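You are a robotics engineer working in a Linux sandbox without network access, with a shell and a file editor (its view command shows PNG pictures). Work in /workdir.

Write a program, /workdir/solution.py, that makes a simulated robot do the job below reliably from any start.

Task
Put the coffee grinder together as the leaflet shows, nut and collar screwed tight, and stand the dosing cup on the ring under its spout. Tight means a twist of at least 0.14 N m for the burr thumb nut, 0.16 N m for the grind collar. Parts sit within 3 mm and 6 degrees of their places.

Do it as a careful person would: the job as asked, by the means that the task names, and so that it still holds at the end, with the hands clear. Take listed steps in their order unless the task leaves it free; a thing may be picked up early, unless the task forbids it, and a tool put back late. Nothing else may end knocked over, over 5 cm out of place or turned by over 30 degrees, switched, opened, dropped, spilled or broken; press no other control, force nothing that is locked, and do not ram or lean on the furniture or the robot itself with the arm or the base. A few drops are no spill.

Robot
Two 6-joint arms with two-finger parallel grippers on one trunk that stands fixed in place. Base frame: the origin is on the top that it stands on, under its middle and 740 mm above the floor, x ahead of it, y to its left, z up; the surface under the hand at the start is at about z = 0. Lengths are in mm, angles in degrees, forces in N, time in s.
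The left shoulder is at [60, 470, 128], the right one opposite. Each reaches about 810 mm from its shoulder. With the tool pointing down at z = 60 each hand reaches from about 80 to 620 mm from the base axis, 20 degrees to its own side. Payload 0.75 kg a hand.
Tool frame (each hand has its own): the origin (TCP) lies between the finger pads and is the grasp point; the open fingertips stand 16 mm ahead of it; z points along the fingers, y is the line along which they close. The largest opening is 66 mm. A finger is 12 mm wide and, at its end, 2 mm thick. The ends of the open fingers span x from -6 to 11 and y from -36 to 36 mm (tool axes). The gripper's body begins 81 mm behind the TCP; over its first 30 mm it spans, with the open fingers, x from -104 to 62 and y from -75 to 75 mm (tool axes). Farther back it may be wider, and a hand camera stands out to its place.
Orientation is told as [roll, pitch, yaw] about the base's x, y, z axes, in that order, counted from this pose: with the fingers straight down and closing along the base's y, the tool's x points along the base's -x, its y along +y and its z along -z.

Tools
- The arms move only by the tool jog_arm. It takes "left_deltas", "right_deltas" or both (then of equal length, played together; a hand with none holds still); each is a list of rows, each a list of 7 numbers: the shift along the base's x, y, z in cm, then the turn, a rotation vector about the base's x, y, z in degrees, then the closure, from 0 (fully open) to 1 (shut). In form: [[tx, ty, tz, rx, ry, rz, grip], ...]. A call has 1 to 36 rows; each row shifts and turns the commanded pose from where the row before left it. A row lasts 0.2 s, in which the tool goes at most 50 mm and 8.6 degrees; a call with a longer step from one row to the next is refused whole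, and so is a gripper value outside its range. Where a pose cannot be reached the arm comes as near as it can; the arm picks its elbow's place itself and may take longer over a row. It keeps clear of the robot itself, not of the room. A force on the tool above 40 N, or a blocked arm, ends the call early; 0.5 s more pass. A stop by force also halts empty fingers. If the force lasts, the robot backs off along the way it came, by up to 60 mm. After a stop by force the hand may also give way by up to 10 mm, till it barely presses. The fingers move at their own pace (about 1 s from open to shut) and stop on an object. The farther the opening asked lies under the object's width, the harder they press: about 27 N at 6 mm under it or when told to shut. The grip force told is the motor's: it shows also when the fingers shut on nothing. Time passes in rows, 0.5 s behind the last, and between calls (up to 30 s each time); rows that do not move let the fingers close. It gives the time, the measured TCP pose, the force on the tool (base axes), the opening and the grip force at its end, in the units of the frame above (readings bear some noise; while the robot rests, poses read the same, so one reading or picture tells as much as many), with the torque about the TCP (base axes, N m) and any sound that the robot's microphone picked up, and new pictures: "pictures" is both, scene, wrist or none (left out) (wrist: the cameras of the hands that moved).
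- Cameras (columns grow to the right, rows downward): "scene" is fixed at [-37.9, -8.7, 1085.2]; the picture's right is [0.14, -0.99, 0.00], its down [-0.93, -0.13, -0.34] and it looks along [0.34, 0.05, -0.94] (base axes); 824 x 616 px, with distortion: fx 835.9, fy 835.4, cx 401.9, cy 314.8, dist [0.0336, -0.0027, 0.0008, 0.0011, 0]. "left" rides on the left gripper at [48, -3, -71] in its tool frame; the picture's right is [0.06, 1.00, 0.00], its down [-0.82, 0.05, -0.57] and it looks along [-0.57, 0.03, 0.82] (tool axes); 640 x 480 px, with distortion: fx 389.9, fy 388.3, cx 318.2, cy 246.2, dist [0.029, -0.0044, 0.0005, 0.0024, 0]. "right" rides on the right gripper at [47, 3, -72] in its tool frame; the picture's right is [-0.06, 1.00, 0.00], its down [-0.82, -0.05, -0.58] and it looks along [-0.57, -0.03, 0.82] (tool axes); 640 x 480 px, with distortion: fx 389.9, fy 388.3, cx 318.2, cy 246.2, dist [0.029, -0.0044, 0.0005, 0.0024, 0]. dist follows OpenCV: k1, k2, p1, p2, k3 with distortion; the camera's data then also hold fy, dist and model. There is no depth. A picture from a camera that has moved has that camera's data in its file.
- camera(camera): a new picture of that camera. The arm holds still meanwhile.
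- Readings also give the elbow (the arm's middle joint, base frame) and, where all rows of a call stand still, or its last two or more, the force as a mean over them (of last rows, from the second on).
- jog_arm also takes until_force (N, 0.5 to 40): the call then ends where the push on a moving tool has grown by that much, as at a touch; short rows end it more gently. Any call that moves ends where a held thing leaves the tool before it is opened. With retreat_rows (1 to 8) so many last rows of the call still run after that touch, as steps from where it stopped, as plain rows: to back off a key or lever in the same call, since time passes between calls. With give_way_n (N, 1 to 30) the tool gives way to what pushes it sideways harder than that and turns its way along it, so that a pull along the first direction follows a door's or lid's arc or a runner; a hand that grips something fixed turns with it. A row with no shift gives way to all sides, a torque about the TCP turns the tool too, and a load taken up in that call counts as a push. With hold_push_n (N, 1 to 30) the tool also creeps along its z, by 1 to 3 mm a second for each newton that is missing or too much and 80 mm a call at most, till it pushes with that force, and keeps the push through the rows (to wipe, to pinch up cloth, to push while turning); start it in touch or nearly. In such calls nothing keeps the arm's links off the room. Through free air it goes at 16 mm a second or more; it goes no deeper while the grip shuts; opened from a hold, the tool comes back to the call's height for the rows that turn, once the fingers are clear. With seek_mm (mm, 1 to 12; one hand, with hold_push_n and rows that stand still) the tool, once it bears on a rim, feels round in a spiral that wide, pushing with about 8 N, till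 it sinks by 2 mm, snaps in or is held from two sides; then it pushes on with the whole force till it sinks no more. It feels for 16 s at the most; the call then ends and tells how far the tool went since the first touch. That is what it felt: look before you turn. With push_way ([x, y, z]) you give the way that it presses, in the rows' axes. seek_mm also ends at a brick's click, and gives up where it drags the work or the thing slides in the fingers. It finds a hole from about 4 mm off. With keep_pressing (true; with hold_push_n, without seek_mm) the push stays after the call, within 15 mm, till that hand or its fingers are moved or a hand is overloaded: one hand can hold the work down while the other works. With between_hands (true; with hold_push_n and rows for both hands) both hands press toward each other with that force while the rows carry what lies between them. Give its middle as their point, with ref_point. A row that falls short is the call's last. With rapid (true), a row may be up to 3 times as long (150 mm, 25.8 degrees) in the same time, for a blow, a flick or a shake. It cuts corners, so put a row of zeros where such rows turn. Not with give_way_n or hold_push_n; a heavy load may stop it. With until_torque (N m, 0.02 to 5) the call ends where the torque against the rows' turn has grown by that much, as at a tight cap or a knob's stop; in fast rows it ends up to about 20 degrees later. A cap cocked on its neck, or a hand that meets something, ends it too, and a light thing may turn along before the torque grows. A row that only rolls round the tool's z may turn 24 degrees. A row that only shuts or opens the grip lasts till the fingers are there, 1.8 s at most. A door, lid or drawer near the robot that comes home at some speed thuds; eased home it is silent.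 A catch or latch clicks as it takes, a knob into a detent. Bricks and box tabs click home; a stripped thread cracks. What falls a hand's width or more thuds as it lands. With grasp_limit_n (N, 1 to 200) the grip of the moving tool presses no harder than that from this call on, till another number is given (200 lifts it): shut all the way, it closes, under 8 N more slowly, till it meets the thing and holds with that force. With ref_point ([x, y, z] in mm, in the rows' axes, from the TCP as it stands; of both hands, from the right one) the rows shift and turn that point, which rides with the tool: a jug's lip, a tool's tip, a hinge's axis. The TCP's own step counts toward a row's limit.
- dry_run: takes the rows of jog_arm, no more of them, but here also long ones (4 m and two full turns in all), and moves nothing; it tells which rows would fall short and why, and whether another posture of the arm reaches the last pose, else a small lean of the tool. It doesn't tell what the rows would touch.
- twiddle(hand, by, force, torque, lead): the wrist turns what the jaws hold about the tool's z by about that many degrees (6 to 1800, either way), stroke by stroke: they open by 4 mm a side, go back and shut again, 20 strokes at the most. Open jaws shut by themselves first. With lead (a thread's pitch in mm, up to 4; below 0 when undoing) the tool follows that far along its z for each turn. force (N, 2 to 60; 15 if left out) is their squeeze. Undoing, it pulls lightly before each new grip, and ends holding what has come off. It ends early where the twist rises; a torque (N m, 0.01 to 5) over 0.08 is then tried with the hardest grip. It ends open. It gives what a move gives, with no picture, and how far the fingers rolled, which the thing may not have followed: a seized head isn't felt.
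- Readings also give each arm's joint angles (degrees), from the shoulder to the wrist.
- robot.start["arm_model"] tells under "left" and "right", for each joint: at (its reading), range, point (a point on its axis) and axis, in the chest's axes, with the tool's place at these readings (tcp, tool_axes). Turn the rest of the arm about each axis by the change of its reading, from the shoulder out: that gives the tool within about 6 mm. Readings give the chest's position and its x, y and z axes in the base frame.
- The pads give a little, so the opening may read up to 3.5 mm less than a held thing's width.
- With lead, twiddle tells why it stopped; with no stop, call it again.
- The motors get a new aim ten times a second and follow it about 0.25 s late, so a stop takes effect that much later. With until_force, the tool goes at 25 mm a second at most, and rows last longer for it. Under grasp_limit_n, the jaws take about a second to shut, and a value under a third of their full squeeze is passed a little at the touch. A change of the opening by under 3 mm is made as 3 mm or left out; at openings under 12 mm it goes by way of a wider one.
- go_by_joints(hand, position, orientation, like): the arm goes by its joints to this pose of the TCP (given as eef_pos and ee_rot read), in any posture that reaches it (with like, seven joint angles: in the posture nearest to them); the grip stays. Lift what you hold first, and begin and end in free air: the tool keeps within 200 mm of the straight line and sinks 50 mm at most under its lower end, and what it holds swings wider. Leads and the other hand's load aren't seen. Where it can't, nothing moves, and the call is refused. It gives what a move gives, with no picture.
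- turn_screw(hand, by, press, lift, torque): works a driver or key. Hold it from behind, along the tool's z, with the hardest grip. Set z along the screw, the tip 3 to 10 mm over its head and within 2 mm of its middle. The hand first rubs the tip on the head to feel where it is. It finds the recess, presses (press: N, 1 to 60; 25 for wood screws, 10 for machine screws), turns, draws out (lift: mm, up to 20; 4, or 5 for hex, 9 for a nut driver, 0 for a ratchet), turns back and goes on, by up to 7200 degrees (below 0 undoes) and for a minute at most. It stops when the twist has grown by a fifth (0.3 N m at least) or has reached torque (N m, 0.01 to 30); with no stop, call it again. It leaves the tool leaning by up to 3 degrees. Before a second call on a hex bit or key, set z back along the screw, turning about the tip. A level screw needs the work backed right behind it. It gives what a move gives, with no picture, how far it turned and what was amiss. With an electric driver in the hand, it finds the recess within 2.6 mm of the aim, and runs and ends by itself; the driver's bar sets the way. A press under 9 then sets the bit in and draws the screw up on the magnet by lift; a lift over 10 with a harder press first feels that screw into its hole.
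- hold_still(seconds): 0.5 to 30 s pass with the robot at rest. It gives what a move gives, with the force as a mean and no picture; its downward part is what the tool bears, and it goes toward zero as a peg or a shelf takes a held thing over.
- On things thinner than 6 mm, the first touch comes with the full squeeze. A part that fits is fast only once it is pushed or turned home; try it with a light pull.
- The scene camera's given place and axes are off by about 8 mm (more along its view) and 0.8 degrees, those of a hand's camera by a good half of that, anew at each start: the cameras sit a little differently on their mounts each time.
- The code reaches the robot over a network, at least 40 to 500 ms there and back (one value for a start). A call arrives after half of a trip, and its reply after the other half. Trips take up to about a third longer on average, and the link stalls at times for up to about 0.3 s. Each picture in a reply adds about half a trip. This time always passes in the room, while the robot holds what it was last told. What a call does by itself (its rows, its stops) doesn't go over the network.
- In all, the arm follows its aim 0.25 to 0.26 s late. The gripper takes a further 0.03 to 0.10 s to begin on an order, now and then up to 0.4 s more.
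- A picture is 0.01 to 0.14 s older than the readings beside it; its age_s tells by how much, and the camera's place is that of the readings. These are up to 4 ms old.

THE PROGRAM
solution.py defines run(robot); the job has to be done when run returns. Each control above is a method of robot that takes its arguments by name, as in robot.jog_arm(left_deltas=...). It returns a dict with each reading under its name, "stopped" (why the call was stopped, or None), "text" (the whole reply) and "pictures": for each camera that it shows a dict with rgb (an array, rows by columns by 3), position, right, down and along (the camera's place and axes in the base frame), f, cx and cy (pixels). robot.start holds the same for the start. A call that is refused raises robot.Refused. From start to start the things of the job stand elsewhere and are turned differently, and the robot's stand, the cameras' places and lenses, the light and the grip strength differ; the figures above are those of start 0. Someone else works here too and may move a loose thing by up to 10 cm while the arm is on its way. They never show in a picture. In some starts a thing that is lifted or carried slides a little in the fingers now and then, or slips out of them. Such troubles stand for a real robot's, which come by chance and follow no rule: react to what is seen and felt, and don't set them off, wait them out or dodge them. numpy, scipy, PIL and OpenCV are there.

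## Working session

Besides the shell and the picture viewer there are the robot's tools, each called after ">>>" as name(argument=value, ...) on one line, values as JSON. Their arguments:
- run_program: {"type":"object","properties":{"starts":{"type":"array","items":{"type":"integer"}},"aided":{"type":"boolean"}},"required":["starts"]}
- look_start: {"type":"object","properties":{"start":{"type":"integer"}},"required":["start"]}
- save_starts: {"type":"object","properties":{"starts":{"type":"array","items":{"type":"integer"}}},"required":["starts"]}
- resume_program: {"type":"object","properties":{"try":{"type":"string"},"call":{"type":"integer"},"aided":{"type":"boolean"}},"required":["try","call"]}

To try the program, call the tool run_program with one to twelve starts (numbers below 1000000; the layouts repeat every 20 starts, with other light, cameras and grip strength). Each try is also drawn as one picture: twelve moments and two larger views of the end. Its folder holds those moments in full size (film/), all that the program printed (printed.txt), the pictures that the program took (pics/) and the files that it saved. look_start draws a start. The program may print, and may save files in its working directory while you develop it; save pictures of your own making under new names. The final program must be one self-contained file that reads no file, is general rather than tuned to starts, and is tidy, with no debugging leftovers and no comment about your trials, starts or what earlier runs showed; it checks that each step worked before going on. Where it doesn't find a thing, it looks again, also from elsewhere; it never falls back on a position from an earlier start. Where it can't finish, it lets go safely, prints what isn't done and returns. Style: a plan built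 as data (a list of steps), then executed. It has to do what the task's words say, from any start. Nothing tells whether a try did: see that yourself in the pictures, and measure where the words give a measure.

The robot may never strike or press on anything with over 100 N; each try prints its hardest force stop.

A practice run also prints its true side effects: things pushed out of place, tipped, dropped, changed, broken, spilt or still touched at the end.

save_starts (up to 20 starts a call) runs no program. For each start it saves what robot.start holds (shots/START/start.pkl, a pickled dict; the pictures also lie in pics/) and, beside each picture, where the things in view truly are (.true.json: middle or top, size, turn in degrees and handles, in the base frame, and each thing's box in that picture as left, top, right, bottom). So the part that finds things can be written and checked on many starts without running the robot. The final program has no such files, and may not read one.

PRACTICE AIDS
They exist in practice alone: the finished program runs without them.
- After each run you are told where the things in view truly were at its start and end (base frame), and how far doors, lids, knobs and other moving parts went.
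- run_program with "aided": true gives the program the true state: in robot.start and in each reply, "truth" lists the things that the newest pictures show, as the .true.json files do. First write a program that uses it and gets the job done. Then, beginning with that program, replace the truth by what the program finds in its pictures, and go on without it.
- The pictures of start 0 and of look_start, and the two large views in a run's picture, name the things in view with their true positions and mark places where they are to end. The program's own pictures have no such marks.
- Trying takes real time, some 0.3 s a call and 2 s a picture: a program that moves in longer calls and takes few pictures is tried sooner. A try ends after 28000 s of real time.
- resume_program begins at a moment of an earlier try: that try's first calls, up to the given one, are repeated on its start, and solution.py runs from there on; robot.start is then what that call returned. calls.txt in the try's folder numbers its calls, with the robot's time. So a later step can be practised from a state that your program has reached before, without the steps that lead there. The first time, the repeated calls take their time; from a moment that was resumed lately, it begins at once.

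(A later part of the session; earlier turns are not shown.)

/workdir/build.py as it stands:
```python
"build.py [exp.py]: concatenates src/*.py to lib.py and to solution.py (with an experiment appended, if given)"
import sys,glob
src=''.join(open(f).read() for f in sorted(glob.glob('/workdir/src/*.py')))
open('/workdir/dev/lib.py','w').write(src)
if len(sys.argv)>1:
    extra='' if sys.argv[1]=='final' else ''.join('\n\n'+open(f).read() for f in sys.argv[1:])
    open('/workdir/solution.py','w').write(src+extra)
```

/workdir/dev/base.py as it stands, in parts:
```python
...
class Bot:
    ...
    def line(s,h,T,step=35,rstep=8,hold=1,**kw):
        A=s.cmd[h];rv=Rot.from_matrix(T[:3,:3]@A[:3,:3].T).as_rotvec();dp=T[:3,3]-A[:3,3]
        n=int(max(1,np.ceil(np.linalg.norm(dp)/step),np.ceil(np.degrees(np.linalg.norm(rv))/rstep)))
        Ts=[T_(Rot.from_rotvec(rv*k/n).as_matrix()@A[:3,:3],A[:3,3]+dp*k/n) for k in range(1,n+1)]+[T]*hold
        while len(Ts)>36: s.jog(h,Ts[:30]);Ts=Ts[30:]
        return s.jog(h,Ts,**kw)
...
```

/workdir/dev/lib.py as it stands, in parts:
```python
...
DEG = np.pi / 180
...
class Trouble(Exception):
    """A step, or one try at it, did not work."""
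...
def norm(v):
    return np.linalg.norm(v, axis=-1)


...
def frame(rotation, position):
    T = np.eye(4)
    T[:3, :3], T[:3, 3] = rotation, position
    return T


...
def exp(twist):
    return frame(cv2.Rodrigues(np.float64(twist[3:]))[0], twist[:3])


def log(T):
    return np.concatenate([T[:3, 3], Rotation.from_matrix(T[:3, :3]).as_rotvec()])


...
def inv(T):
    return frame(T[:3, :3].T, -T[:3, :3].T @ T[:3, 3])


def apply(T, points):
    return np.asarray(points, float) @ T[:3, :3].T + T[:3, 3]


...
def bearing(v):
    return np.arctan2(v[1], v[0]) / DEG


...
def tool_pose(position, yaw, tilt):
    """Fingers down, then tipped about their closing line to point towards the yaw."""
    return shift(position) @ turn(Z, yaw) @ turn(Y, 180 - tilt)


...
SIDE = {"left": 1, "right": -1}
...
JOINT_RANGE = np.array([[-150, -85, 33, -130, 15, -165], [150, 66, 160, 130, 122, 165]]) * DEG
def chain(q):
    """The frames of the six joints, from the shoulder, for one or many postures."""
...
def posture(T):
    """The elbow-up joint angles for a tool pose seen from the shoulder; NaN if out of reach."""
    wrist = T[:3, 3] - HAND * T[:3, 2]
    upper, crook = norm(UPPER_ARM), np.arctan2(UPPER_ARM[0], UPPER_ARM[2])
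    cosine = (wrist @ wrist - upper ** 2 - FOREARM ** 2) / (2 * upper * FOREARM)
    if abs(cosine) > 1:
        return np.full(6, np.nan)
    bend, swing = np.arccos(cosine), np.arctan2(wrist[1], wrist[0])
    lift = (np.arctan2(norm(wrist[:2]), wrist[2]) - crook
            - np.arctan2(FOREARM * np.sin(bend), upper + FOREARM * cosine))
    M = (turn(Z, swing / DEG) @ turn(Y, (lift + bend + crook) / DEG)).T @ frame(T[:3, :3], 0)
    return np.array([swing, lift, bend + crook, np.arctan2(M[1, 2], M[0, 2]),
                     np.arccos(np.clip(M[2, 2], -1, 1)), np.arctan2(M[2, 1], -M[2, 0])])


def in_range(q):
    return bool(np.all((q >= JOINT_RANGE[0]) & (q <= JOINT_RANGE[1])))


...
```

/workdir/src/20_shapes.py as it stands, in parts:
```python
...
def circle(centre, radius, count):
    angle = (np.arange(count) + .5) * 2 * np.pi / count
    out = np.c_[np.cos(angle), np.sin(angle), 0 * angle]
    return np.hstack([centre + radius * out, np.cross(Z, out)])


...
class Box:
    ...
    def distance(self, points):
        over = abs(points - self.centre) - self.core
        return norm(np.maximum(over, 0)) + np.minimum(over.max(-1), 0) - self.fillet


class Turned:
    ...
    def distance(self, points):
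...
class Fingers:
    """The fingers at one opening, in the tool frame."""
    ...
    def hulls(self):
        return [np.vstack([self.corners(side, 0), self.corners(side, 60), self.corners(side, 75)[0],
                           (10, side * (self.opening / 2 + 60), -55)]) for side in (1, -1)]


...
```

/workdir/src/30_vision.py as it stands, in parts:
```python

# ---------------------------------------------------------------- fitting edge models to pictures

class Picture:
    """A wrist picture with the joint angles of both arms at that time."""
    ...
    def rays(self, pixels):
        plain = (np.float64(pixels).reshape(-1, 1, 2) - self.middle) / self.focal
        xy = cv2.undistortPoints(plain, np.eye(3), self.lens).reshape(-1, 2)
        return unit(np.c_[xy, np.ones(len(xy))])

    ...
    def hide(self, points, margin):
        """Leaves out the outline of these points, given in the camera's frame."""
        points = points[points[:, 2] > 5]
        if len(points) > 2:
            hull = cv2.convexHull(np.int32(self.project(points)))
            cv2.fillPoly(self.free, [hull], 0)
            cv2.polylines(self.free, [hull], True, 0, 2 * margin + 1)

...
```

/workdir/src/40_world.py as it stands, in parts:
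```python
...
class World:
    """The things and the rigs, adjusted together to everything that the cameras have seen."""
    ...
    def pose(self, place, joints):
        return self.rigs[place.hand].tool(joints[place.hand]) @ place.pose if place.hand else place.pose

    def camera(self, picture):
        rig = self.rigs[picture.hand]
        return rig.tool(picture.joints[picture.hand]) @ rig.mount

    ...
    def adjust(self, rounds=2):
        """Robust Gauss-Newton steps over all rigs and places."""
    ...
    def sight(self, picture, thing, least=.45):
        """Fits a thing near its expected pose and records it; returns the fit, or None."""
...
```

```bash
cd /workdir/src
cat > 50_motion.py <<'E'


# ---------------------------------------------------------------- keeping clear

FULL_OPENING = 66
GRIPPER_BODY = np.array(list(product((-104, -75, -45, -20, 10, 35, 62), (-75, -50, -25, 0, 25, 50, 75), (-81, -115)))
                        + list(product((36, 50, 64), (-16, 0, 16), (-62, -78))), float)


def hand_points(opening):
    fingers = Fingers(opening)
    sections = [fingers.corners(side, depth) for side in (1, -1)
                for depth in (0, 4, 8, 13, 19, 26, 34, 43, 53, 65, 80)]
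    middles = [(corners + np.roll(corners, 1, 0)) / 2 for corners in sections]
    return np.vstack(sections + middles + [GRIPPER_BODY])


def limb_balls(frames):
    """Centres and radii of balls that cover an arm up to its gripper."""
    shoulder, elbow, wrist, tool = (frames[i][..., None, :3, 3] for i in (0, 2, 3, 5))
    share = np.linspace(0, 1, 7)[1:, None]
    centres = [shoulder + (elbow - shoulder) * share, elbow + (wrist - elbow) * share,
               wrist + (tool - wrist) * share[:2]]
    return np.concatenate(centres, -2), np.r_[[55] * 6, [45] * 6, 50, 50]


def thing_points(shape):
    corners = [circle(z * Z, r, 12)[:, :3] for r, z in shape.outline]
    return np.vstack(corners + [circle(shape.centre, shape.widest / 2, 6)[:, :3]])


class Room:
    """Distances from one arm, with its load, to all else that is known."""

    def __init__(self, world, hand, joints, opening, ignore=()):
        self.rig = world.rigs[hand]
        things = [thing for thing in world.things if thing.place and thing not in ignore]
        load = [apply(t.place.pose, thing_points(t.shape)) for t in things if t.place.hand == hand]
        self.points = np.vstack([hand_points(opening)] + load)
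        self.solids = [(t.shape, inv(world.pose(t.place, joints))) for t in things if t.place.hand != hand]
        other = opposite(hand)
        frames = world.rigs[other].frames(joints[other])
        centres, radii = limb_balls(frames)
        self.balls = np.vstack([centres, apply(frames[-1], [(-50, 0, -100), (0, 0, -100), (0, 0, -25)]),
                                np.outer(np.arange(0, 800, 50), Z)])
        self.radii = np.r_[radii, 85, 95, 60, [55] * 16]

    def clearance(self, postures):
        frames = self.rig.frames(np.atleast_2d(postures))
        tool = frames[-1]
        centres, radii = limb_balls(frames)
        points = np.concatenate([self.points @ tool[:, :3, :3].swapaxes(1, 2) + tool[:, None, :3, 3], centres], 1)
        radii = np.r_[np.zeros(len(self.points)), radii]
        gap = points[..., 2].copy()
        for shape, into in self.solids:
            local = apply(into, points)
            near = norm(local - shape.centre) < shape.radius + radii + 50
            gap[near] = np.minimum(gap[near], shape.distance(local[near]))
        few = np.r_[:len(self.points):3, len(self.points):len(radii)]
        gap[:, few] = np.minimum(gap[:, few], (norm(points[:, few, None] - self.balls) - self.radii).min(-1))
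        return np.minimum((gap - radii).min(1), 50)

    def passable(self, a, b, margin):
        count = 2 + int(abs(b - a) @ (550, 550, 450, 220, 220, 110) / 25)
        return self.clearance(np.linspace(a, b, count)).min() >= margin

    def route(self, start, goal, margin=25):
        """Postures that lead from start to goal, found by growing a tree from each end."""
        margin = min(margin, self.clearance([start, goal]).min() - 3)
        dice, trees = np.random.default_rng(0), ([[start]], [[goal]])
        raised = np.array([0, -25, -10, 0, 0, 0]) * DEG
        for attempt in range(300):
            if attempt == 0 and self.passable(start, goal, margin):
                return [goal]
            middle = start + (goal - start) * dice.random() + raised * dice.random()
            via = np.clip(middle + dice.normal(size=6) * min(5 + attempt, 35) * DEG, *JOINT_RANGE)
            if self.clearance(via)[0] < max(margin, 25):
                continue
            links = []
            for tree in trees:
                nearest = sorted(tree, key=lambda path: len(path) + norm(path[-1] - via))[:3]
                links.append(next((path for path in nearest if self.passable(path[-1], via, margin)), None))
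                if links[-1]:
                    tree.append(links[-1] + [via])
            if all(links):
                return links[0][1:] + [via] + links[1][::-1]
        raise Trouble("no free way for the arm")


def opposite(hand):
    return "left" if hand == "right" else "right"


# ---------------------------------------------------------------- moving an arm

class Arm:
    """One arm. Its joints stick: each comes to rest short of its aim, by an amount that is learnt."""

    def __init__(self, hand, cell):
        self.hand, self.cell, self.rig = hand, cell, cell.world.rigs[hand]
        self.aim, self.closure = self.q, 0.
        self.lag = np.c_[np.zeros(6), [.3, .85, .4, .15, .35, .3]] * DEG
        self.lag_doubt = np.tile(np.diag([.5, .25]) ** 2 * DEG ** 2, (6, 1, 1))

    def reading(self, name):
        return self.cell.reply[f"{self.hand}_{name}"]

    @property
    def q(self):
        rotation = Rotation.from_euler("xyz", self.reading("ee_rot"), degrees=True).as_matrix()
        return posture(frame(rotation * (-1, 1, -1), self.reading("eef_pos") - self.rig.shoulder))

    @property
    def tool(self):
        return self.rig.tool(self.q)

    @property
    def opening(self):
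        return self.reading("width")

    def rows(self, aims, pace):
        """Rows of jog_arm through these aims, and the aim after each."""
        rows, after, last = [], [], self.aim
        for aim in aims:
            count = 1
            while True:
                steps = np.linspace(last, aim, count + 1)
                poses = chain(steps)[-1]
                shifts = np.diff(poses[:, :3, 3], axis=0)
                turns = Rotation.from_matrix(poses[1:, :3, :3] @ poses[:-1, :3, :3].swapaxes(1, 2)).as_rotvec() / DEG
                excess = max(norm(shifts).max() / pace, norm(turns).max() / 8.4)
                if excess <= 1:
                    break
                count = max(count + 1, int(count * excess))
            rows += np.c_[shifts / 10, turns, np.full(count, self.closure)].tolist()
            after += list(steps[1:])
            last = aim
        return rows, after

    def play(self, aims, pace=45, **options):
        """Moves the aim through these postures; returns why the robot stopped early, or None."""
        rows, after = self.rows(aims, pace)
        for first in range(0, len(rows), 36):
            reply = self.cell.call("jog_arm", **{self.hand + "_deltas": rows[first:first + 36]}, **options)
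            self.aim = after[first:first + 36][-1]
            if reply["stopped"] or "out of reach" in reply["text"]:
                self.aim = self.q
                return reply["stopped"] or "out of reach"
        return None

    def lead(self, q, heading):
        """The aim at which the joints come to rest at q when they move this way."""
        return q + self.lag[:, 0] + self.lag[:, 1] * np.sign(heading)

    def learn(self, before, travelled):
        for joint, moved in enumerate(self.q - before):
            doubt = self.lag_doubt[joint]
            doubt[0, 0] += (.01 * travelled) ** 2 + (.02 * DEG) ** 2
            if abs(moved) > .5 * DEG:
                way = np.array([1, np.sign(moved)])
                gain = doubt @ way / (way @ doubt @ way + (.13 * DEG) ** 2)
                self.lag[joint] += gain * (self.aim[joint] - self.q[joint] - self.lag[joint] @ way)
                doubt -= np.outer(gain, way @ doubt)

    def move(self, path, pace=45):
        """Moves through free air along these postures."""
        start = self.q
        path = np.array([start, *path])
        headings = np.diff(path, axis=0)
        aims = [self.lead(q, heading * (abs(heading) > .15 * DEG)) for q, heading in zip(path[1:], headings)]
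        stopped = self.play(aims + aims[-1:], pace)
        if stopped:
            raise Trouble(f"the {self.hand} arm stopped: {stopped}")
        self.learn(path[-2], abs(path[-1] - start).max())

    def room(self, opening=None, ignore=()):
        return Room(self.cell.world, self.hand, self.cell.joints, self.opening if opening is None else opening, ignore)

    def travel(self, goal):
        self.move(self.room().route(self.q, goal))

    def glide(self, pose, pace=20):
        """Moves the tool in a straight line."""
        start = self.tool
        way = log(inv(start) @ pose)
        count = 1 + int(norm(way[:3]) / 20 + norm(way[3:]) / (10 * DEG))
        path = [self.rig.joints(start @ exp(way * share)) for share in np.linspace(0, 1, count + 1)[1:]]
        if not np.isfinite(path).all():
            raise Trouble(f"the {self.hand} arm cannot reach along the line")
        self.move(path, pace)

    def set_opening(self, opening, **options):
        self.closure = float(np.clip(1 - opening / FULL_OPENING, 0, 1))
        self.play([self.aim] * 2, **options)


class Cell:
    """The robot with its latest readings, and what is known of the things around it."""

    def __init__(self, robot):
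        self.robot, self.reply, self.world = robot, robot.start, World()
        self.arms = {hand: Arm(hand, self) for hand in SIDE}

    def call(self, tool, **arguments):
        try:
            self.reply = {**self.reply, "stopped": None, **getattr(self.robot, tool)(**arguments)}
        except self.robot.Refused as refusal:
            raise Trouble(f"{tool} was refused: {refusal}") from refusal
        return self.reply

    @property
    def joints(self):
        return {hand: arm.q for hand, arm in self.arms.items()}

    def picture(self, arm):
        """A new picture from an arm's camera, with the robot's own parts left out."""
        data = self.call("camera", camera=arm.hand)["pictures"][arm.hand]
        picture = Picture(data, arm.hand, self.joints)
        for hull in Fingers(arm.opening).hulls():
            picture.hide(apply(inv(arm.rig.mount), hull), 4)
        other, view = self.arms[opposite(arm.hand)], inv(self.world.camera(picture))
        for hull in Fingers(other.opening).hulls() + [GRIPPER_BODY]:
            picture.hide(apply(view @ other.tool, hull), 4)
        return picture

    def look(self, arm, *things):
        """Takes a picture and corrects the map by it; returns a fit or None for each thing."""
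        picture, fits = self.picture(arm), []
        for thing in things:
            fits.append(self.world.sight(picture, thing))
            self.world.adjust(1)
        return fits
E
cat > /workdir/exp/rec.py <<'E'
import sys, pickle, time, traceback, os
np.set_printoptions(precision=2, suppress=True, linewidth=200)
LOG = open("log.txt", "w")
def note(*a):
    print(*[round(float(x), 2) if isinstance(x, (float, np.floating)) else x for x in a], file=LOG, flush=True)
class Recorder:
    def __init__(s, robot):
        s.robot, s.start, s.Refused, s.calls, s.t0, s.n = robot, robot.start, robot.Refused, [], time.time(), 0
    def __getattr__(s, name):
        def f(**kw):
            t = time.time(); r = getattr(s.robot, name)(**kw); s.n += 1
            q = dict(r); q["pictures"] = {k: dict(v, rgb=cv2.imencode(".png", v["rgb"], [cv2.IMWRITE_PNG_COMPRESSION, 1])[1]) for k, v in (r.get("pictures") or {}).items()}
            s.calls.append(dict(name=name, kw=kw, r=q, real=time.time() - t))
            return r
        return f
    def save(s):
        pickle.dump((s.start, s.calls), open("log.pkl", "wb"))
E
cat > /workdir/exp/e1.py <<'E'
KIND = {"burr spring": "spring", "cone burr": "cone", "burr thumb nut": "nut", "ring burr": "ring", "grind collar": "collar", "bean hopper": "hopper", "hopper lid": "lid", "dosing cup": "cup"}
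def run(robot):
    rec = Recorder(robot)
    try:
        go(rec)
    except Exception:
        note(traceback.format_exc()); print(traceback.format_exc()[-600:])
    finally:
        rec.save()
def go(rec):
    cell = Cell(rec); dice = np.random.default_rng(1); D = []
    r = cell.call("camera", camera="left"); note(list(r.keys()), r["text"])
    for h, arm in cell.arms.items():
        p = np.array([380, 250 * SIDE[h], 300.]); T = tool_pose(p, bearing(p - arm.rig.shoulder), 15)
        rpy = Rotation.from_matrix(T[:3, :3] * (-1, 1, -1)).as_euler("xyz", degrees=True)
        p[0] = 300; T[0, 3] = 300
        r = cell.call("go_by_joints", hand=h, position=p.tolist(), orientation=rpy.tolist()); arm.aim = arm.rig.joints(T)
        note(r["text"][-300:]); note(h, (arm.aim - arm.q) / DEG)
        for k in range(8):
            p = np.array([dice.uniform(200, 380), dice.uniform(20, 200) * SIDE[h], dice.uniform(230, 280)])
            q = arm.rig.joints(tool_pose(p, bearing(p - arm.rig.shoulder) + dice.uniform(-30, 30), dice.uniform(0, 30)))
            if not in_range(q): continue
            for j in range(6):
                q0 = arm.q; arm.move([q]); D.append((h, q0, q, arm.aim, arm.q))
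                note(h, k, "d", (q - q0) / DEG, "lag", (arm.aim - arm.q) / DEG, "miss", (arm.q - q) / DEG)
                q = q + dice.choice([-1, 1], 6) * dice.uniform(.4, 2, 6) * DEG
        note(arm.lag.T / DEG)
        p = np.array([250, 420 * SIDE[h], 280.]); arm.move([arm.rig.joints(tool_pose(p, 0, 0))])
    pickle.dump(D, open("D.pkl", "wb"))
    note("real", time.time() - rec.t0, "sim", cell.reply["t"], rec.n)
E
cd /workdir; python3 build.py exp/rec.py exp/e1.py; python3 -c "import solution"; rm -f log.txt
```

```text
(no output)
```

>>> run_program(starts=[0,1,2], aided=true)

```text
start 0: the program ran to its end; ended at 116 s after 101 calls; force stops 0; side effects: none; picture: runs/007_start0/film.png
truly, at the start (base frame, mm): coffee grinder middle [281.0, -39.0, 85.0], turned -88.0 degrees; burr spring middle [383.0, 88.0, 13.0], turned 110.0 degrees; burr spring middle [274.0, 100.0, 13.0], turned 157.0 degrees; burr spring middle [310.0, 175.0, 13.0], turned 147.0 degrees; cone burr middle [140.0, 113.0, 17.0], turned 33.0 degrees; ring burr middle [229.0, 424.0, 15.0], turned -87.0 degrees; bean hopper middle [499.0, -72.0, 34.0], turned 159.0 degrees; hopper lid middle [399.0, -363.0, 14.0], turned 127.0 degrees; dosing cup middle [483.0, -216.0, 29.0], turned 134.0 degrees; burr thumb nut middle [245.0, 135.0, 8.0], turned -128.0 degrees; grind collar middle [274.0, -246.0, 26.0], turned -84.0 degrees; spring block middle [370.0, 225.0, 8.0], turned -90.0 degrees; grinder leaflet middle [567.0, 273.0, 133.0], turned -100.0 degrees
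truly, at the end (base frame, mm): coffee grinder middle [281.0, -39.0, 85.0], turned -88.0 degrees; burr spring middle [383.0, 88.0, 13.0], turned 110.0 degrees; burr spring middle [274.0, 100.0, 13.0], turned 157.0 degrees; burr spring middle [310.0, 175.0, 13.0], turned 147.0 degrees; cone burr middle [140.0, 113.0, 17.0], turned 33.0 degrees; ring burr middle [229.0, 424.0, 15.0], turned -87.0 degrees; bean hopper middle [499.0, -72.0, 34.0], turned 159.0 degrees; hopper lid middle [399.0, -363.0, 14.0], turned 127.0 degrees; dosing cup middle [483.0, -216.0, 29.0], turned 134.0 degrees; burr thumb nut middle [245.0, 135.0, 8.0], turned -128.0 degrees; grind collar middle [274.0, -246.0, 26.0], turned -84.0 degrees; spring block middle [370.0, 225.0, 8.0], turned -90.0 degrees; grinder leaflet middle [567.0, 273.0, 133.0], turned -100.0 degrees

start 1: the program ran to its end; ended at 127 s after 101 calls; force stops 0; side effects: none; picture: runs/007_start1/film.png
truly, at the start (base frame, mm): coffee grinder middle [305.0, -6.0, 85.0], turned -28.0 degrees; burr spring middle [294.0, 322.0, 13.0], turned -25.0 degrees; burr spring middle [272.0, 194.0, 13.0], turned -6.0 degrees; burr spring middle [136.0, 216.0, 13.0], turned 62.0 degrees; cone burr middle [161.0, 25.0, 17.0], turned -107.0 degrees; ring burr middle [52.0, 301.0, 15.0], turned 162.0 degrees; bean hopper middle [313.0, -330.0, 34.0], turned 167.0 degrees; hopper lid middle [258.0, -241.0, 14.0], turned -22.0 degrees; dosing cup middle [130.0, -288.0, 29.0], turned -30.0 degrees; burr thumb nut middle [384.0, 170.0, 8.0], turned 177.0 degrees; grind collar middle [498.0, -146.0, 26.0], turned -133.0 degrees; spring block middle [320.0, 225.0, 8.0], turned -90.0 degrees; grinder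 leaflet middle [551.0, 272.0, 133.0], turned -86.0 degrees
truly, at the end (base frame, mm): coffee grinder middle [305.0, -6.0, 85.0], turned -28.0 degrees; burr spring middle [294.0, 322.0, 13.0], turned -25.0 degrees; burr spring middle [272.0, 194.0, 13.0], turned -6.0 degrees; burr spring middle [136.0, 216.0, 13.0], turned 62.0 degrees; cone burr middle [161.0, 25.0, 17.0], turned -107.0 degrees; ring burr middle [52.0, 301.0, 15.0], turned 162.0 degrees; bean hopper middle [313.0, -330.0, 34.0], turned 167.0 degrees; hopper lid middle [258.0, -241.0, 14.0], turned -22.0 degrees; dosing cup middle [130.0, -288.0, 29.0], turned -30.0 degrees; burr thumb nut middle [384.0, 170.0, 8.0], turned 177.0 degrees; grind collar middle [498.0, -146.0, 26.0], turned -133.0 degrees; spring block middle [320.0, 225.0, 8.0], turned -90.0 degrees; grinder leaflet middle [551.0, 272.0, 133.0], turned -86.0 degrees

start 2: the program ran to its end; ended at 115 s after 101 calls; force stops 0; side effects: none; picture: runs/007_start2/film.png
truly, at the start (base frame, mm): coffee grinder middle [280.0, 3.0, 85.0], turned -84.0 degrees; burr spring middle [400.0, 246.0, 13.0], turned -124.0 degrees; burr spring middle [247.0, 252.0, 13.0], turned -135.0 degrees; burr spring middle [483.0, -44.0, 13.0], turned 105.0 degrees; cone burr middle [382.0, 175.0, 17.0], turned 143.0 degrees; ring burr middle [224.0, 176.0, 15.0], turned 127.0 degrees; bean hopper middle [180.0, -171.0, 34.0], turned 78.0 degrees; hopper lid middle [41.0, -290.0, 14.0], turned -1.0 degrees; dosing cup middle [78.0, -93.0, 29.0], turned -10.0 degrees; burr thumb nut middle [278.0, 465.0, 8.0], turned 140.0 degrees; grind collar middle [284.0, -370.0, 26.0], turned -22.0 degrees; spring block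 middle [320.0, 225.0, 8.0], turned -90.0 degrees; grinder leaflet middle [547.0, 327.0, 133.0], turned -91.0 degrees
truly, at the end (base frame, mm): coffee grinder middle [280.0, 3.0, 85.0], turned -84.0 degrees; burr spring middle [400.0, 246.0, 13.0], turned -124.0 degrees; burr spring middle [247.0, 252.0, 13.0], turned -135.0 degrees; burr spring middle [483.0, -44.0, 13.0], turned 105.0 degrees; cone burr middle [382.0, 175.0, 17.0], turned 143.0 degrees; bean hopper middle [180.0, -171.0, 34.0], turned 78.0 degrees; hopper lid middle [41.0, -290.0, 14.0], turned -1.0 degrees; dosing cup middle [78.0, -93.0, 29.0], turned -10.0 degrees; burr thumb nut middle [278.0, 465.0, 8.0], turned 140.0 degrees; grind collar middle [284.0, -370.0, 26.0], turned -22.0 degrees; spring block middle [320.0, 225.0, 8.0], turned -90.0 degrees; grinder leaflet middle [547.0, 327.0, 133.0], turned -91.0 degrees
```

```bash
cd /workdir; sed -n 1,2p runs/007_start0/log.txt | cut -c1-600; grep -v "^left [0-9]\|^right [0-9]" runs/007_start0/log.txt | tail -22 | cut -c1-200; tail -3 runs/007_start1/log.txt; cat > /tmp/a.py <<'E'
import pickle,numpy as np
np.set_printoptions(precision=2,suppress=True,linewidth=190)
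for s in range(3):
    D=pickle.load(open(f'runs/007_start{s}/D.pkl','rb'))
    for h in('left','right'):
        A=np.degrees([d[1:] for d in D if d[0]==h]);mv=A[:,3]-A[:,0];lag=A[:,2]-A[:,3];miss=A[:,3]-A[:,1];big=np.arange(len(A))%6==0
        out=[]
        for j in range(6):
            m=(abs(mv[:,j])>.3)&~big;c=np.linalg.lstsq(np.c_[np.ones(m.sum()),np.sign(mv[m,j])],lag[m,j],rcond=None)[0]
            out.append([*c,(lag[m,j]-c[0]-c[1]*np.sign(mv[m,j])).std(),miss[~big,j][5:].std(),miss[big,j].std()])
        print(s,h,*np.array(out).T)
E
python3 /tmp/a.py; grep "^left [45]" runs/007_start0/log.txt
```

```text
['stopped', 'text', 't', 'left_eef_pos', 'left_ee_rot', 'left_force', 'left_ft_torque', 'left_width', 'left_gripper_force', 'left_joint angles', 'left_elbow', 'right_eef_pos', 'right_ee_rot', 'right_force', 'right_ft_torque', 'right_width', 'right_gripper_force', 'right_joint angles', 'right_elbow', 'chest position', 'chest axes', 'truth', 'pictures', 'arm_model', 'taken'] taken
t_force: [2.7, 3.9, 4.6]
right_ft_torque: [-0.23, 0.15, 0.02]
right_width: 66.0
right_gripper_force: 0.1
right_joint angles: [50.2, 8.5, 0.0, 71.4, 0.0, 100.6, 50.1]
right_elbow: [126.1, -391.0, 416.0]
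chest position: [-0.1, 0.0, 127.9]
chest axes: [[1.0, 0.0, 0.0], [0.0, 1.0, 0.0], [0.0, 0.0, 1.0]]
left [ 0.16 -1.65  0.16  0.22 -0.41  0.41]
[[ 0.19 -1.23 -0.13 -0.02 -0.29  0.19]
 [ 0.17  0.93  0.38  0.11  0.27  0.2 ]]
_force: [4.9, 5.3, 5.7]
right_ft_torque: [-0.16, 0.27, -0.03]
right_width: 66.0
right_gripper_force: 0.0
right_joint angles: [44.2, -13.2, 0.0, 93.0, -2.2, 87.3, 9.6]
right_elbow: [52.1, -476.8, 434.1]
chest position: [-0.1, 0.0, 127.9]
chest axes: [[1.0, 0.0, 0.0], [0.0, 1.0, 0.0], [0.0, 0.0, 1.0]]
right [-0.16 -1.69  0.42 -0.25 -0.61 -0.3 ]
[[ 0.22 -0.35 -0.34  0.03 -0.28  0.21]
 [ 0.14  0.9   0.46  0.16  0.27  0.2 ]]
real 62.65 sim 115.8 101
[[ 0.02 -0.44 -0.45  0.11 -0.08  0.07]
 [ 0.2   0.99  0.36  0.13  0.23  0.18]]
real 69.06 sim 126.6 101
0 left [ 0.03 -1.09 -0.36  0.02 -0.04 -0.02] [0.17 0.91 0.39 0.13 0.25 0.2 ] [0.17 0.21 0.31 0.17 0.22 0.26] [0.19 0.24 0.32 0.22 0.27 0.28] [0.17 0.25 0.42 0.2  0.29 0.26]
0 right [-0.01 -0.95 -0.41  0.   -0.04 -0.01] [0.12 0.91 0.48 0.15 0.23 0.15] [0.22 0.33 0.31 0.16 0.24 0.28] [0.15 0.27 0.39 0.21 0.25 0.23] [0.21 0.6  0.51 0.23 0.31 0.21]
1 left [-0.05 -1.   -0.49  0.09 -0.03 -0.08] [0.16 0.89 0.31 0.16 0.18 0.14] [0.12 0.21 0.29 0.16 0.23 0.17] [0.11 0.26 0.39 0.17 0.27 0.22] [0.15 0.44 0.52 0.22 0.34 0.2 ]
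1 right [ 0.01 -1.   -0.37 -0.   -0.07  0.05] [0.2  1.   0.35 0.16 0.25 0.21] [0.1  0.29 0.21 0.18 0.19 0.19] [0.11 0.2  0.22 0.19 0.23 0.19] [0.06 0.46 0.22 0.14 0.24 0.17]
2 left [ 0.03 -1.12 -0.38  0.02 -0.02  0.05] [0.14 0.99 0.39 0.13 0.21 0.17] [0.16 0.37 0.35 0.15 0.27 0.18] [0.16 0.28 0.34 0.16 0.28 0.22] [0.18 0.45 0.49 0.2  0.3  0.11]
2 right [ 0.05 -1.   -0.28 -0.05 -0.11  0.05] [0.13 0.85 0.36 0.13 0.32 0.13] [0.13 0.37 0.29 0.19 0.23 0.21] [0.12 0.25 0.32 0.18 0.25 0.24] [0.16 0.43 0.36 0.26 0.3  0.17]
left 4 d [  5.38  14.78 -21.41  -4.3   17.63  46.63] lag [ 0.02 -0.1  -0.98  0.02  0.5   0.1 ] miss [ 0.11 -0.05  0.26 -0.12 -0.2   0.07]
left 4 d [ 0.7  -0.77 -1.12 -0.44  1.78  1.37] lag [ 0.47 -2.03 -0.73 -0.21  0.23  0.22] miss [-0.44  0.09 -0.23  0.21  0.26 -0.11]
left 4 d [-1.06  0.56 -0.78 -0.65 -0.79 -0.63] lag [-0.08 -0.23 -0.52 -0.1  -0.54  0.11] miss [-0.26  0.09 -0.33  0.1   0.39 -0.38]
left 4 d [-0.65 -0.52 -1.39 -0.6   0.15  2.32] lag [ 0.27 -2.6   0.   -0.35 -0.1   0.67] miss [-0.47  0.58 -0.74  0.3   0.45 -0.39]
left 4 d [ 1.48  0.36  2.54 -1.37  0.08 -1.49] lag [ 0.55 -0.28  0.28 -0.38  0.04  0.19] miss [-0.26  0.1   0.06  0.34 -0.1  -0.21]
left 4 d [-0.89  0.45  1.35 -1.72 -0.36 -1.49] lag [-0.01 -0.14  0.04 -0.25 -0.06 -0.27] miss [ 0.05 -0.04  0.27  0.08 -0.25  0.32]
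left 5 d [ -0.79  23.   -34.07   3.26   7.54  -2.4 ] lag [-0.26 -0.31 -0.81 -0.07  0.12 -0.42] miss [0.29 0.14 0.22 0.11 0.14 0.39]
left 5 d [ 0.9  -1.22 -1.54  1.84 -1.27  1.35] lag [ 0.12 -2.63 -0.57  0.08 -0.28  0.1 ] miss [ 0.25  0.49 -0.21 -0.14 -0.05 -0.06]
left 5 d [ 1.14 -1.29  1.25 -1.77  1.49  1.39] lag [ 0.12 -2.13 -0.66 -0.05  0.53  0.1 ] miss [ 0.03 -0.26  0.81 -0.17 -0.37 -0.03]
left 5 d [-0.65 -1.71 -1.22 -0.81  0.87 -1.39] lag [-0.2  -2.18 -1.18 -0.45  0.37 -0.26] miss [ 0.   -0.12  0.25  0.29 -0.07 -0.08]
left 5 d [-0.84 -1.2  -1.94 -1.12 -0.78 -1.64] lag [-0.26 -1.82 -1.64  0.01  0.26 -0.38] miss [ 0.05 -0.44  0.63 -0.25 -0.43  0.06]
left 5 d [-1.78  1.13  0.77 -0.46  1.22  1.13] lag [-0.16  0.15 -0.38 -0.24  0.53  0.13] miss [-0.06 -0.45  0.    0.06 -0.13 -0.04]
```

```bash
cd /workdir; cat > /tmp/a.py <<'E'
import pickle,numpy as np
np.set_printoptions(precision=2,suppress=True,linewidth=190)
R=[];M=[]
for s in range(3):
    D=pickle.load(open(f'runs/007_start{s}/D.pkl','rb'))
    for h in('left','right'):
        A=np.degrees([d[1:] for d in D if d[0]==h]);mv=A[:,3]-A[:,0];lag=A[:,2]-A[:,3];big=np.arange(len(A))%6==0
        res=np.zeros_like(lag)
        for j in range(6):
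            X=np.c_[np.ones(len(A)),np.sign(mv[:,j])]
            if j in(1,2):X=np.c_[X,np.sin(np.radians(A[:,3,1])),np.sin(np.radians(A[:,3,1]+A[:,3,2]))]
            c=np.linalg.lstsq(X,lag[:,j],rcond=None)[0];res[:,j]=lag[:,j]-X@c
        R.append((A,res,mv,big))
res=np.vstack([r[1] for r in R]);mv=np.vstack([r[2] for r in R]);big=np.concatenate([r[3] for r in R])
print(res.std(0),res[big].std(0));print(np.corrcoef(res.T))
for j in range(6):
    for nm,k in(('aim',2),('q',3)):
        F=np.arange(.05,12,.002);P=sum(abs(np.exp(2j*np.pi*F[:,None]*A[:,k,j])@r[:,j])**2/(r[:,j]@r[:,j]) for A,r,_,_ in R)/6
        print(j,nm,'period',round(1/F[P.argmax()],3),round(P.max(),1),end=' | ')
    a=abs(mv[:,j]);e=res[:,j]*np.sign(mv[:,j]);print([(round(e[m].mean(),2),round(e[m].std(),2)) for m in((a<.7),(a>.7)&(a<1.3),(a>1.3)&(a<2.5),a>2.5)], np.corrcoef(res[1:,j],res[:-1,j])[0,1].round(2))
print(np.sort(res[:,3])[::12],np.sort(res[:,0])[::12])
E
python3 /tmp/a.py | sed 's/np.float64//g'
```

```text
[0.15 0.26 0.34 0.17 0.26 0.22] [0.14 0.23 0.38 0.18 0.29 0.19]
[[ 1.   -0.09  0.02 -0.58 -0.09  0.75]
 [-0.09  1.   -0.63 -0.01  0.43 -0.14]
 [ 0.02 -0.63  1.    0.02 -0.7   0.1 ]
 [-0.58 -0.01  0.02  1.    0.01 -0.57]
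 [-0.09  0.43 -0.7   0.01  1.   -0.17]
 [ 0.75 -0.14  0.1  -0.57 -0.17  1.  ]]
0 aim period 0.124 2.7 | 0 q period 0.268 2.6 | [((0.04), (0.15)), ((0.01), (0.16)), ((-0.04), (0.15)), ((0.01), (0.15))] 0.5
1 aim period 14.286 3.7 | 1 q period 14.286 4.1 | [((-0.02), (0.41)), ((0.01), (0.19)), ((-0.0), (0.2)), ((0.01), (0.22))] 0.19
2 aim period 1.351 2.9 | 2 q period 0.114 2.9 | [((-0.07), (0.43)), ((0.03), (0.3)), ((-0.02), (0.26)), ((0.05), (0.42))] 0.34
3 aim period 16.667 2.7 | 3 q period 0.368 2.8 | [((0.02), (0.17)), ((0.02), (0.18)), ((-0.03), (0.15)), ((0.04), (0.18))] 0.11
4 aim period 0.119 2.6 | 4 q period 0.155 2.9 | [((-0.07), (0.32)), ((0.03), (0.21)), ((-0.01), (0.25)), ((0.06), (0.27))] 0.22
5 aim period 0.468 2.8 | 5 q period 0.117 2.9 | [((0.04), (0.24)), ((-0.0), (0.21)), ((-0.03), (0.22)), ((0.07), (0.18))] 0.26
[-0.38 -0.28 -0.24 -0.2  -0.17 -0.13 -0.12 -0.09 -0.08 -0.07 -0.04 -0.02 -0.01  0.01  0.03  0.05  0.08  0.1   0.11  0.14  0.17  0.2   0.26  0.3 ] [-0.37 -0.25 -0.2  -0.17 -0.15 -0.12 -0.1  -0.07 -0.06 -0.05 -0.03 -0.02 -0.    0.01  0.03  0.04  0.06  0.08  0.1   0.11  0.14  0.15  0.21  0.28]
```

```bash
cd /workdir; cat >> /tmp/a.py <<'E'
import sys;sys.path.insert(0,'dev')
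from lib import *
print('----')
for A,r,mv,big in R:
    C=[]
    for a,e in zip(A,r):
        T=chain(a[3]*DEG)[-1];U=chain((a[3]+e)*DEG)[-1];C.append(np.r_[U[:3,3]-T[:3,3],Rotation.from_matrix(U[:3,:3]@T[:3,:3].T).as_rotvec()/DEG])
    C=np.array(C);print(C.std(0),[np.corrcoef(C[1:,j],C[:-1,j])[0,1].round(2).item() for j in range(6)])
print(C[:24].T)
s,calls=pickle.load(open('runs/007_start2/log.pkl','rb'))
print(calls[5]['kw'],calls[5]['r']['text'][:200])
E
python3 /tmp/a.py | sed -n '/----/,$p'; sed -n 4,6p runs/007_start2/calls.txt | cut -c1-400
```

```text
----
[1.1  1.56 2.22 0.33 0.27 0.16] [0.47, 0.27, -0.06, -0.06, -0.06, -0.14]
[1.31 1.13 1.85 0.25 0.18 0.15] [0.65, 0.61, -0.07, -0.13, -0.11, 0.09]
[0.72 0.77 1.14 0.2  0.16 0.13] [0.4, 0.26, 0.11, 0.01, 0.04, -0.11]
[0.52 0.62 1.08 0.19 0.16 0.13] [0.37, 0.4, -0.19, -0.27, -0.03, -0.03]
[0.97 0.88 1.29 0.17 0.15 0.12] [0.52, 0.57, 0.43, 0.2, 0.33, -0.03]
[0.81 0.88 1.93 0.24 0.21 0.13] [0.28, 0.33, 0.18, 0.05, 0.25, -0.11]
[[-0.43  0.11  0.45 -0.92 -0.7  -0.63  0.45  0.31  0.08  0.61  0.82  0.55  0.73  0.1  -0.6  -2.08 -0.23 -0.11 -0.35 -1.81 -0.77 -0.03  0.18  0.92]
 [ 0.5   0.93  0.2  -0.31 -0.99 -0.52  0.22  0.09 -0.3  -1.02 -0.92 -0.45  1.63 -0.46  0.61 -1.34 -0.65 -0.26 -0.75 -0.33 -0.38  0.14 -0.91 -1.07]
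 [ 1.64  1.89  0.6   1.56  1.18  0.37 -0.39 -0.81  1.15 -0.93 -0.78 -2.28 -1.32  1.15  1.48  7.15  1.06 -1.09 -2.98 -1.77 -1.1  -1.35 -2.43 -0.3 ]
 [ 0.28  0.25  0.05 -0.05  0.08 -0.15  0.19 -0.07  0.27 -0.08  0.07 -0.18  0.01  0.34  0.06  0.8   0.22 -0.68 -0.23  0.09 -0.08 -0.15 -0.14 -0.25]
 [ 0.01  0.16  0.22  0.04 -0.13  0.2  -0.27 -0.12 -0.12  0.1  -0.09  0.06 -0.04 -0.21 -0.26 -0.35 -0.34  0.19  0.11  0.01  0.1   0.16  0.31  0.24]
 [ 0.13  0.13  0.09 -0.12 -0.15  0.01 -0.09 -0.1  -0.12 -0.07  0.1  -0.07  0.06 -0.    0.07  0.04 -0.26  0.03  0.13 -0.01  0.07  0.1  -0.09  0.09]]
{'left_deltas': [[0.48046721826768246, -0.777368210952875, -2.431731945138074, 3.399225055326876, -0.559268654567864, -2.394372439744751, 0.0], [0.0, 0.0, 0.0, 0.0, 0.0, 0.0, 0.0]]} t: 6.2
left_eef_pos: [295.4, 181.5, 247.4]
left_ee_rot: [-0.8, -12.9, -22.5]
left_force: [-0.2, 0.8, 1.3]
left_ft_torque: [0.05, 0.15, 0.02]
left_width: 66.1
left_gripper_force: 0.1
left_joint angles:
4 4.2 s jog_arm
5 5.2 s jog_arm
6 6.2 s jog_arm
```

```bash
cd /workdir; cat > exp/run.py <<'E'
KIND = {"burr spring": "spring", "cone burr": "cone", "burr thumb nut": "nut", "ring burr": "ring", "grind collar": "collar", "bean hopper": "hopper", "hopper lid": "lid", "dosing cup": "cup"}
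def run(robot):
    rec = Recorder(robot)
    try:
        go(rec)
    except Exception:
        note(traceback.format_exc()); print(traceback.format_exc()[-400:])
    finally:
        note("real", time.time() - rec.t0, "calls", rec.n); rec.save()
E
cat > exp/e2.py <<'E'
def go(rec):
    cell = Cell(rec); D = []; h = "left"; arm = cell.arms[h]
    p = np.array([330, 330, 300.]) ; p[0] = 250; T = tool_pose(p, 0, 0)
    cell.arms["right"].move([cell.arms["right"].rig.joints(tool_pose(p * (1, -1, 1), 0, 0))])
    p = np.array([270, 30, 200.]); T = tool_pose(p + 40 * Z, bearing(p - arm.rig.shoulder), 10)
    rpy = Rotation.from_matrix(T[:3, :3] * (-1, 1, -1)).as_euler("xyz", degrees=True)
    cell.call("go_by_joints", hand=h, position=T[:3, 3].tolist(), orientation=rpy.tolist()); arm.aim = arm.rig.joints(T)
    def step(tag, d, hold=1, pic=False, n=1):
        arm.play([arm.aim + np.array(d) * DEG * (k + 1) / n for k in range(n)] + [arm.aim + np.array(d) * DEG] * hold)
        ja = np.array(arm.reading("joint angles"))[[0, 1, 3, 4, 5, 6]] * [-1, 1, 1, -1, 1, -1]
        D.append((tag, arm.aim, arm.q, ja))
        if pic: cell.call("camera", camera=h)
    for k in range(6): step("zero", [0] * 6, pic=True)
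    for k in range(8):
        step("allback", [-2, -3, -2, -2, -2, -2]); step("all", [2, 3, 2, 2, 2, 2], pic=True)
    step("centre", [-.15, -.9, -.4, -.13, -.23, -.17])
    for k in range(8):
        step("j2back", [0, -3, 0, 0, 0, 0]); step("j2", [0, 3, 0, 0, 0, 0], pic=True)
    for k in range(10): step("j4", [0, 0, 0, .1, 0, 0])
    for k in range(10): step("j5", [0, 0, 0, 0, .1, 0])
    for k in range(10): step("j1", [.05, 0, 0, 0, 0, 0])
    for k in range(6):
        step("slowback", [-2, -3, -2, -2, -2, -2]); step("slow", [2, 3, 2, 2, 2, 2], n=10, hold=5)
    pickle.dump(D, open("D.pkl", "wb"))
    for t, a, q, ja in D:
        if "back" not in t: note(t, (a - D[0][1]) / DEG, "lag", (a - q) / DEG, "q", (q - D[0][2]) / DEG, chain(q)[-1][:3, 3] - chain(D[0][2])[-1][:3, 3])
E
python3 build.py exp/rec.py exp/run.py exp/e2.py
```

```text
(no output)
```

>>> run_program(starts=[0], aided=true)

```text
start 0: the program ran to its end; ended at 109 s after 105 calls; force stops 0; side effects: none; picture: runs/008_start0/film.png
truly, at the start (base frame, mm): coffee grinder middle [281.0, -39.0, 85.0], turned -88.0 degrees; burr spring middle [383.0, 88.0, 13.0], turned 110.0 degrees; burr spring middle [274.0, 100.0, 13.0], turned 157.0 degrees; burr spring middle [310.0, 175.0, 13.0], turned 147.0 degrees; cone burr middle [140.0, 113.0, 17.0], turned 33.0 degrees; ring burr middle [229.0, 424.0, 15.0], turned -87.0 degrees; bean hopper middle [499.0, -72.0, 34.0], turned 159.0 degrees; hopper lid middle [399.0, -363.0, 14.0], turned 127.0 degrees; dosing cup middle [483.0, -216.0, 29.0], turned 134.0 degrees; burr thumb nut middle [245.0, 135.0, 8.0], turned -128.0 degrees; grind collar middle [274.0, -246.0, 26.0], turned -84.0 degrees; spring block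 middle [370.0, 225.0, 8.0], turned -90.0 degrees; grinder leaflet middle [567.0, 273.0, 133.0], turned -100.0 degrees
truly, at the end (base frame, mm): coffee grinder middle [281.0, -39.0, 85.0], turned -88.0 degrees; burr spring middle [274.0, 100.0, 13.0], turned 157.0 degrees; burr spring middle [310.0, 175.0, 13.0], turned 147.0 degrees; cone burr middle [140.0, 113.0, 17.0], turned 33.0 degrees; ring burr middle [229.0, 424.0, 15.0], turned -87.0 degrees; bean hopper middle [499.0, -72.0, 34.0], turned 159.0 degrees; hopper lid middle [399.0, -363.0, 14.0], turned 127.0 degrees; dosing cup middle [483.0, -216.0, 29.0], turned 134.0 degrees; burr thumb nut middle [245.0, 135.0, 8.0], turned -128.0 degrees; grind collar middle [274.0, -246.0, 26.0], turned -84.0 degrees; grinder leaflet middle [567.0, 273.0, 133.0], turned -100.0 degrees
```

```bash
cd /workdir; sed 's/\[[^]]*\] lag \[[^]]*\]//' runs/008_start0/log.txt | tr -s ' '
```

```text
zero q [0. 0. 0. 0. 0. 0.] [0. 0. 0.]
zero q [-0.02 -0.04 0.04 0. -0. -0.02] [-0.2 0.1 0.1]
zero q [-0.03 -0.04 0.01 0. 0.03 -0.03] [-0.3 0.1 0.3]
zero q [-0.03 -0.16 0.16 0. -0.1 -0.03] [-0.4 0.2 0.5]
zero q [-0.03 -0.15 0.13 0. -0.08 -0.03] [-0.4 0.2 0.6]
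zero q [-0.04 -0.18 0.14 0.01 -0.06 -0.04] [-0.5 0.3 0.8]
all q [-0.13 -1.95 -0.63 -0.27 -0.02 -0.12] [-2.6 0.6 20.3]
all q [-0.29 -2.13 -0.19 -0.15 -0.18 -0.28] [-3.8 1.1 19.4]
all q [-0.42 -2.13 -0.04 0.08 -0.33 -0.42] [-4.1 0.8 18.6]
all q [-0.12 -1.93 -0.2 -0.18 -0.18 -0.11] [-2.4 1.3 17.7]
all q [-0.16 -2.1 -0.05 -0.22 -0.35 0.15] [-2.9 1.2 18.4]
all q [-0.29 -1.89 -0.49 0.04 -0.31 -0.19] [-2.5 -0.2 19.2]
all q [-0.12 -1.8 -0.56 -0.19 -0.14 -0.01] [-2. 0.3 18.7]
all q [-0.19 -2.01 -0.21 0. -0.18 0.01] [-2.5 1.4 18.5]
centre q [-0.18 -2.03 -0.14 0.02 -0.23 -0.08] [-2.4 1.5 18.3]
j2 q [-0.29 -2.87 0.11 -0.06 -0.65 -0.18] [-3.8 1.8 24.2]
j2 q [-0.35 -2.48 -0.56 -0.05 -0.16 -0.25] [-3.9 0.8 24.5]
j2 q [-0.39 -3.19 -0.21 -0.04 -0.4 -0.28] [-4.8 2.1 28.7]
j2 q [-0.37 -3.1 -0.2 -0.04 -0.3 -0.27] [-4.8 2.3 27.8]
j2 q [-0.32 -3.29 0.09 -0.15 -0.51 -0.21] [-4.9 2.7 27.8]
j2 q [-0.29 -3.35 0.06 -0.06 -0.31 -0.19] [-4.7 3.6 28.4]
j2 q [-0.32 -3.25 0.09 -0.05 -0.34 -0.21] [-4.8 3.3 27.4]
j2 q [-0.3 -3.28 0.2 -0.06 -0.52 -0.19] [-4.5 3.1 27.1]
j4 q [-0.29 -3.25 0.2 -0.06 -0.55 -0.18] [-4.4 3. 26.9]
j4 q [-0.28 -3.16 0.09 -0.06 -0.43 -0.17] [-4.3 3. 26.7]
j4 q [-0.32 -3.02 0.1 0.25 -0.47 -0.23] [-3.5 2.9 25.5]
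j4 q [-0.33 -3. 0.04 0.25 -0.44 -0.23] [-3.5 2.8 25.6]
j4 q [-0.33 -2.99 0.02 0.25 -0.42 -0.23] [-3.5 2.8 25.7]
j4 q [-0.32 -2.93 0.01 0.25 -0.48 -0.23] [-3.3 2.5 25.2]
j4 q [-0.34 -2.84 -0.15 0.55 -0.21 -0.24] [-2.6 3.2 25.2]
j4 q [-0.34 -2.79 -0.18 0.55 -0.23 -0.24] [-2.5 3. 25. ]
j4 q [-0.34 -2.79 -0.18 0.55 -0.23 -0.24] [-2.5 3. 25. ]
j4 q [-0.33 -2.78 -0.2 0.55 -0.22 -0.23] [-2.4 3. 25. ]
j5 q [-0.21 -2.74 -0.2 0.52 -0.26 -0.12] [-1.5 3.2 24.7]
j5 q [-0.19 -2.78 -0.11 0.72 -0.3 -0.11] [-0.8 3.7 24.6]
j5 q [-0.19 -2.7 -0.23 0.72 -0.17 -0.11] [-0.8 3.7 24.5]
j5 q [-0.18 -2.71 -0.21 0.72 -0.17 -0.09] [-0.7 3.8 24.5]
j5 q [-0.18 -2.7 -0.22 0.72 -0.18 -0.09] [-0.7 3.7 24.4]
j5 q [-0.22 -2.72 -0.16 0.83 -0.21 -0.13] [-0.7 3.8 24.3]
j5 q [-0.24 -2.61 -0.28 0.83 -0.1 -0.16] [-0.8 3.6 24. ]
j5 q [-0.21 -2.67 -0.14 0.72 -0.19 -0.13] [-1. 3.7 23.7]
j5 q [-0.21 -2.61 -0.2 0.72 -0.09 -0.12] [-1. 3.8 23.5]
j5 q [-0.24 -2.55 -0.13 0.83 -0.02 -0.15] [-1. 4.1 22.5]
j1 q [-0.21 -2.62 0. 0.82 0.12 -0.12] [-1.2 5.1 22.3]
j1 q [-0.21 -2.63 0.03 0.82 0.1 -0.12] [-1.2 5.1 22.2]
j1 q [-0.2 -2.59 -0.06 0.82 0.34 -0.11] [-1.4 5.6 22.2]
j1 q [-0.18 -2.57 -0.09 0.82 0.35 -0.09] [-1.2 5.6 22.2]
j1 q [-0.15 -2.57 -0.03 0.81 0.31 -0.06] [-1. 5.7 22. ]
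j1 q [-0.03 -2.6 -0.02 0.79 0.32 0.06] [-0.2 6.2 22.1]
j1 q [-0.02 -2.59 -0.04 0.79 0.32 0.07] [-0.1 6.2 22.1]
j1 q [-0.01 -2.57 -0.08 0.79 0.35 0.08] [-0. 6.2 22.2]
j1 q [ 0.03 -2.54 -0.07 0.93 0.31 -0.18] [ 0.8 6.4 21.9]
j1 q [ 0.03 -2.52 0.09 0.93 0.33 -0.18] [ 0.6 6.8 20.8]
slow q [ 0.26 -3.09 -0.02 0.71 0.11 -0.05] [ 1.6 7.4 26.4]
slow q [ 0.35 -3.04 -0.32 0.88 0.36 0.13] [ 2.8 8. 27.6]
slow q [ 0.17 -2.71 -0.69 0.61 0.7 -0.04] [ 0.8 6.5 26.7]
slow q [ 0.07 -2.87 -0.41 0.74 0.59 -0.23] [ 0.2 6.9 26.5]
slow q [ 0.18 -3.11 -0.21 0.61 0.32 -0.02] [ 0.6 7.2 27.5]
slow q [ 0.16 -2.87 -0.6 0.89 0.57 0.05] [ 1.6 7. 27.6]
real 79.02 calls 105
```

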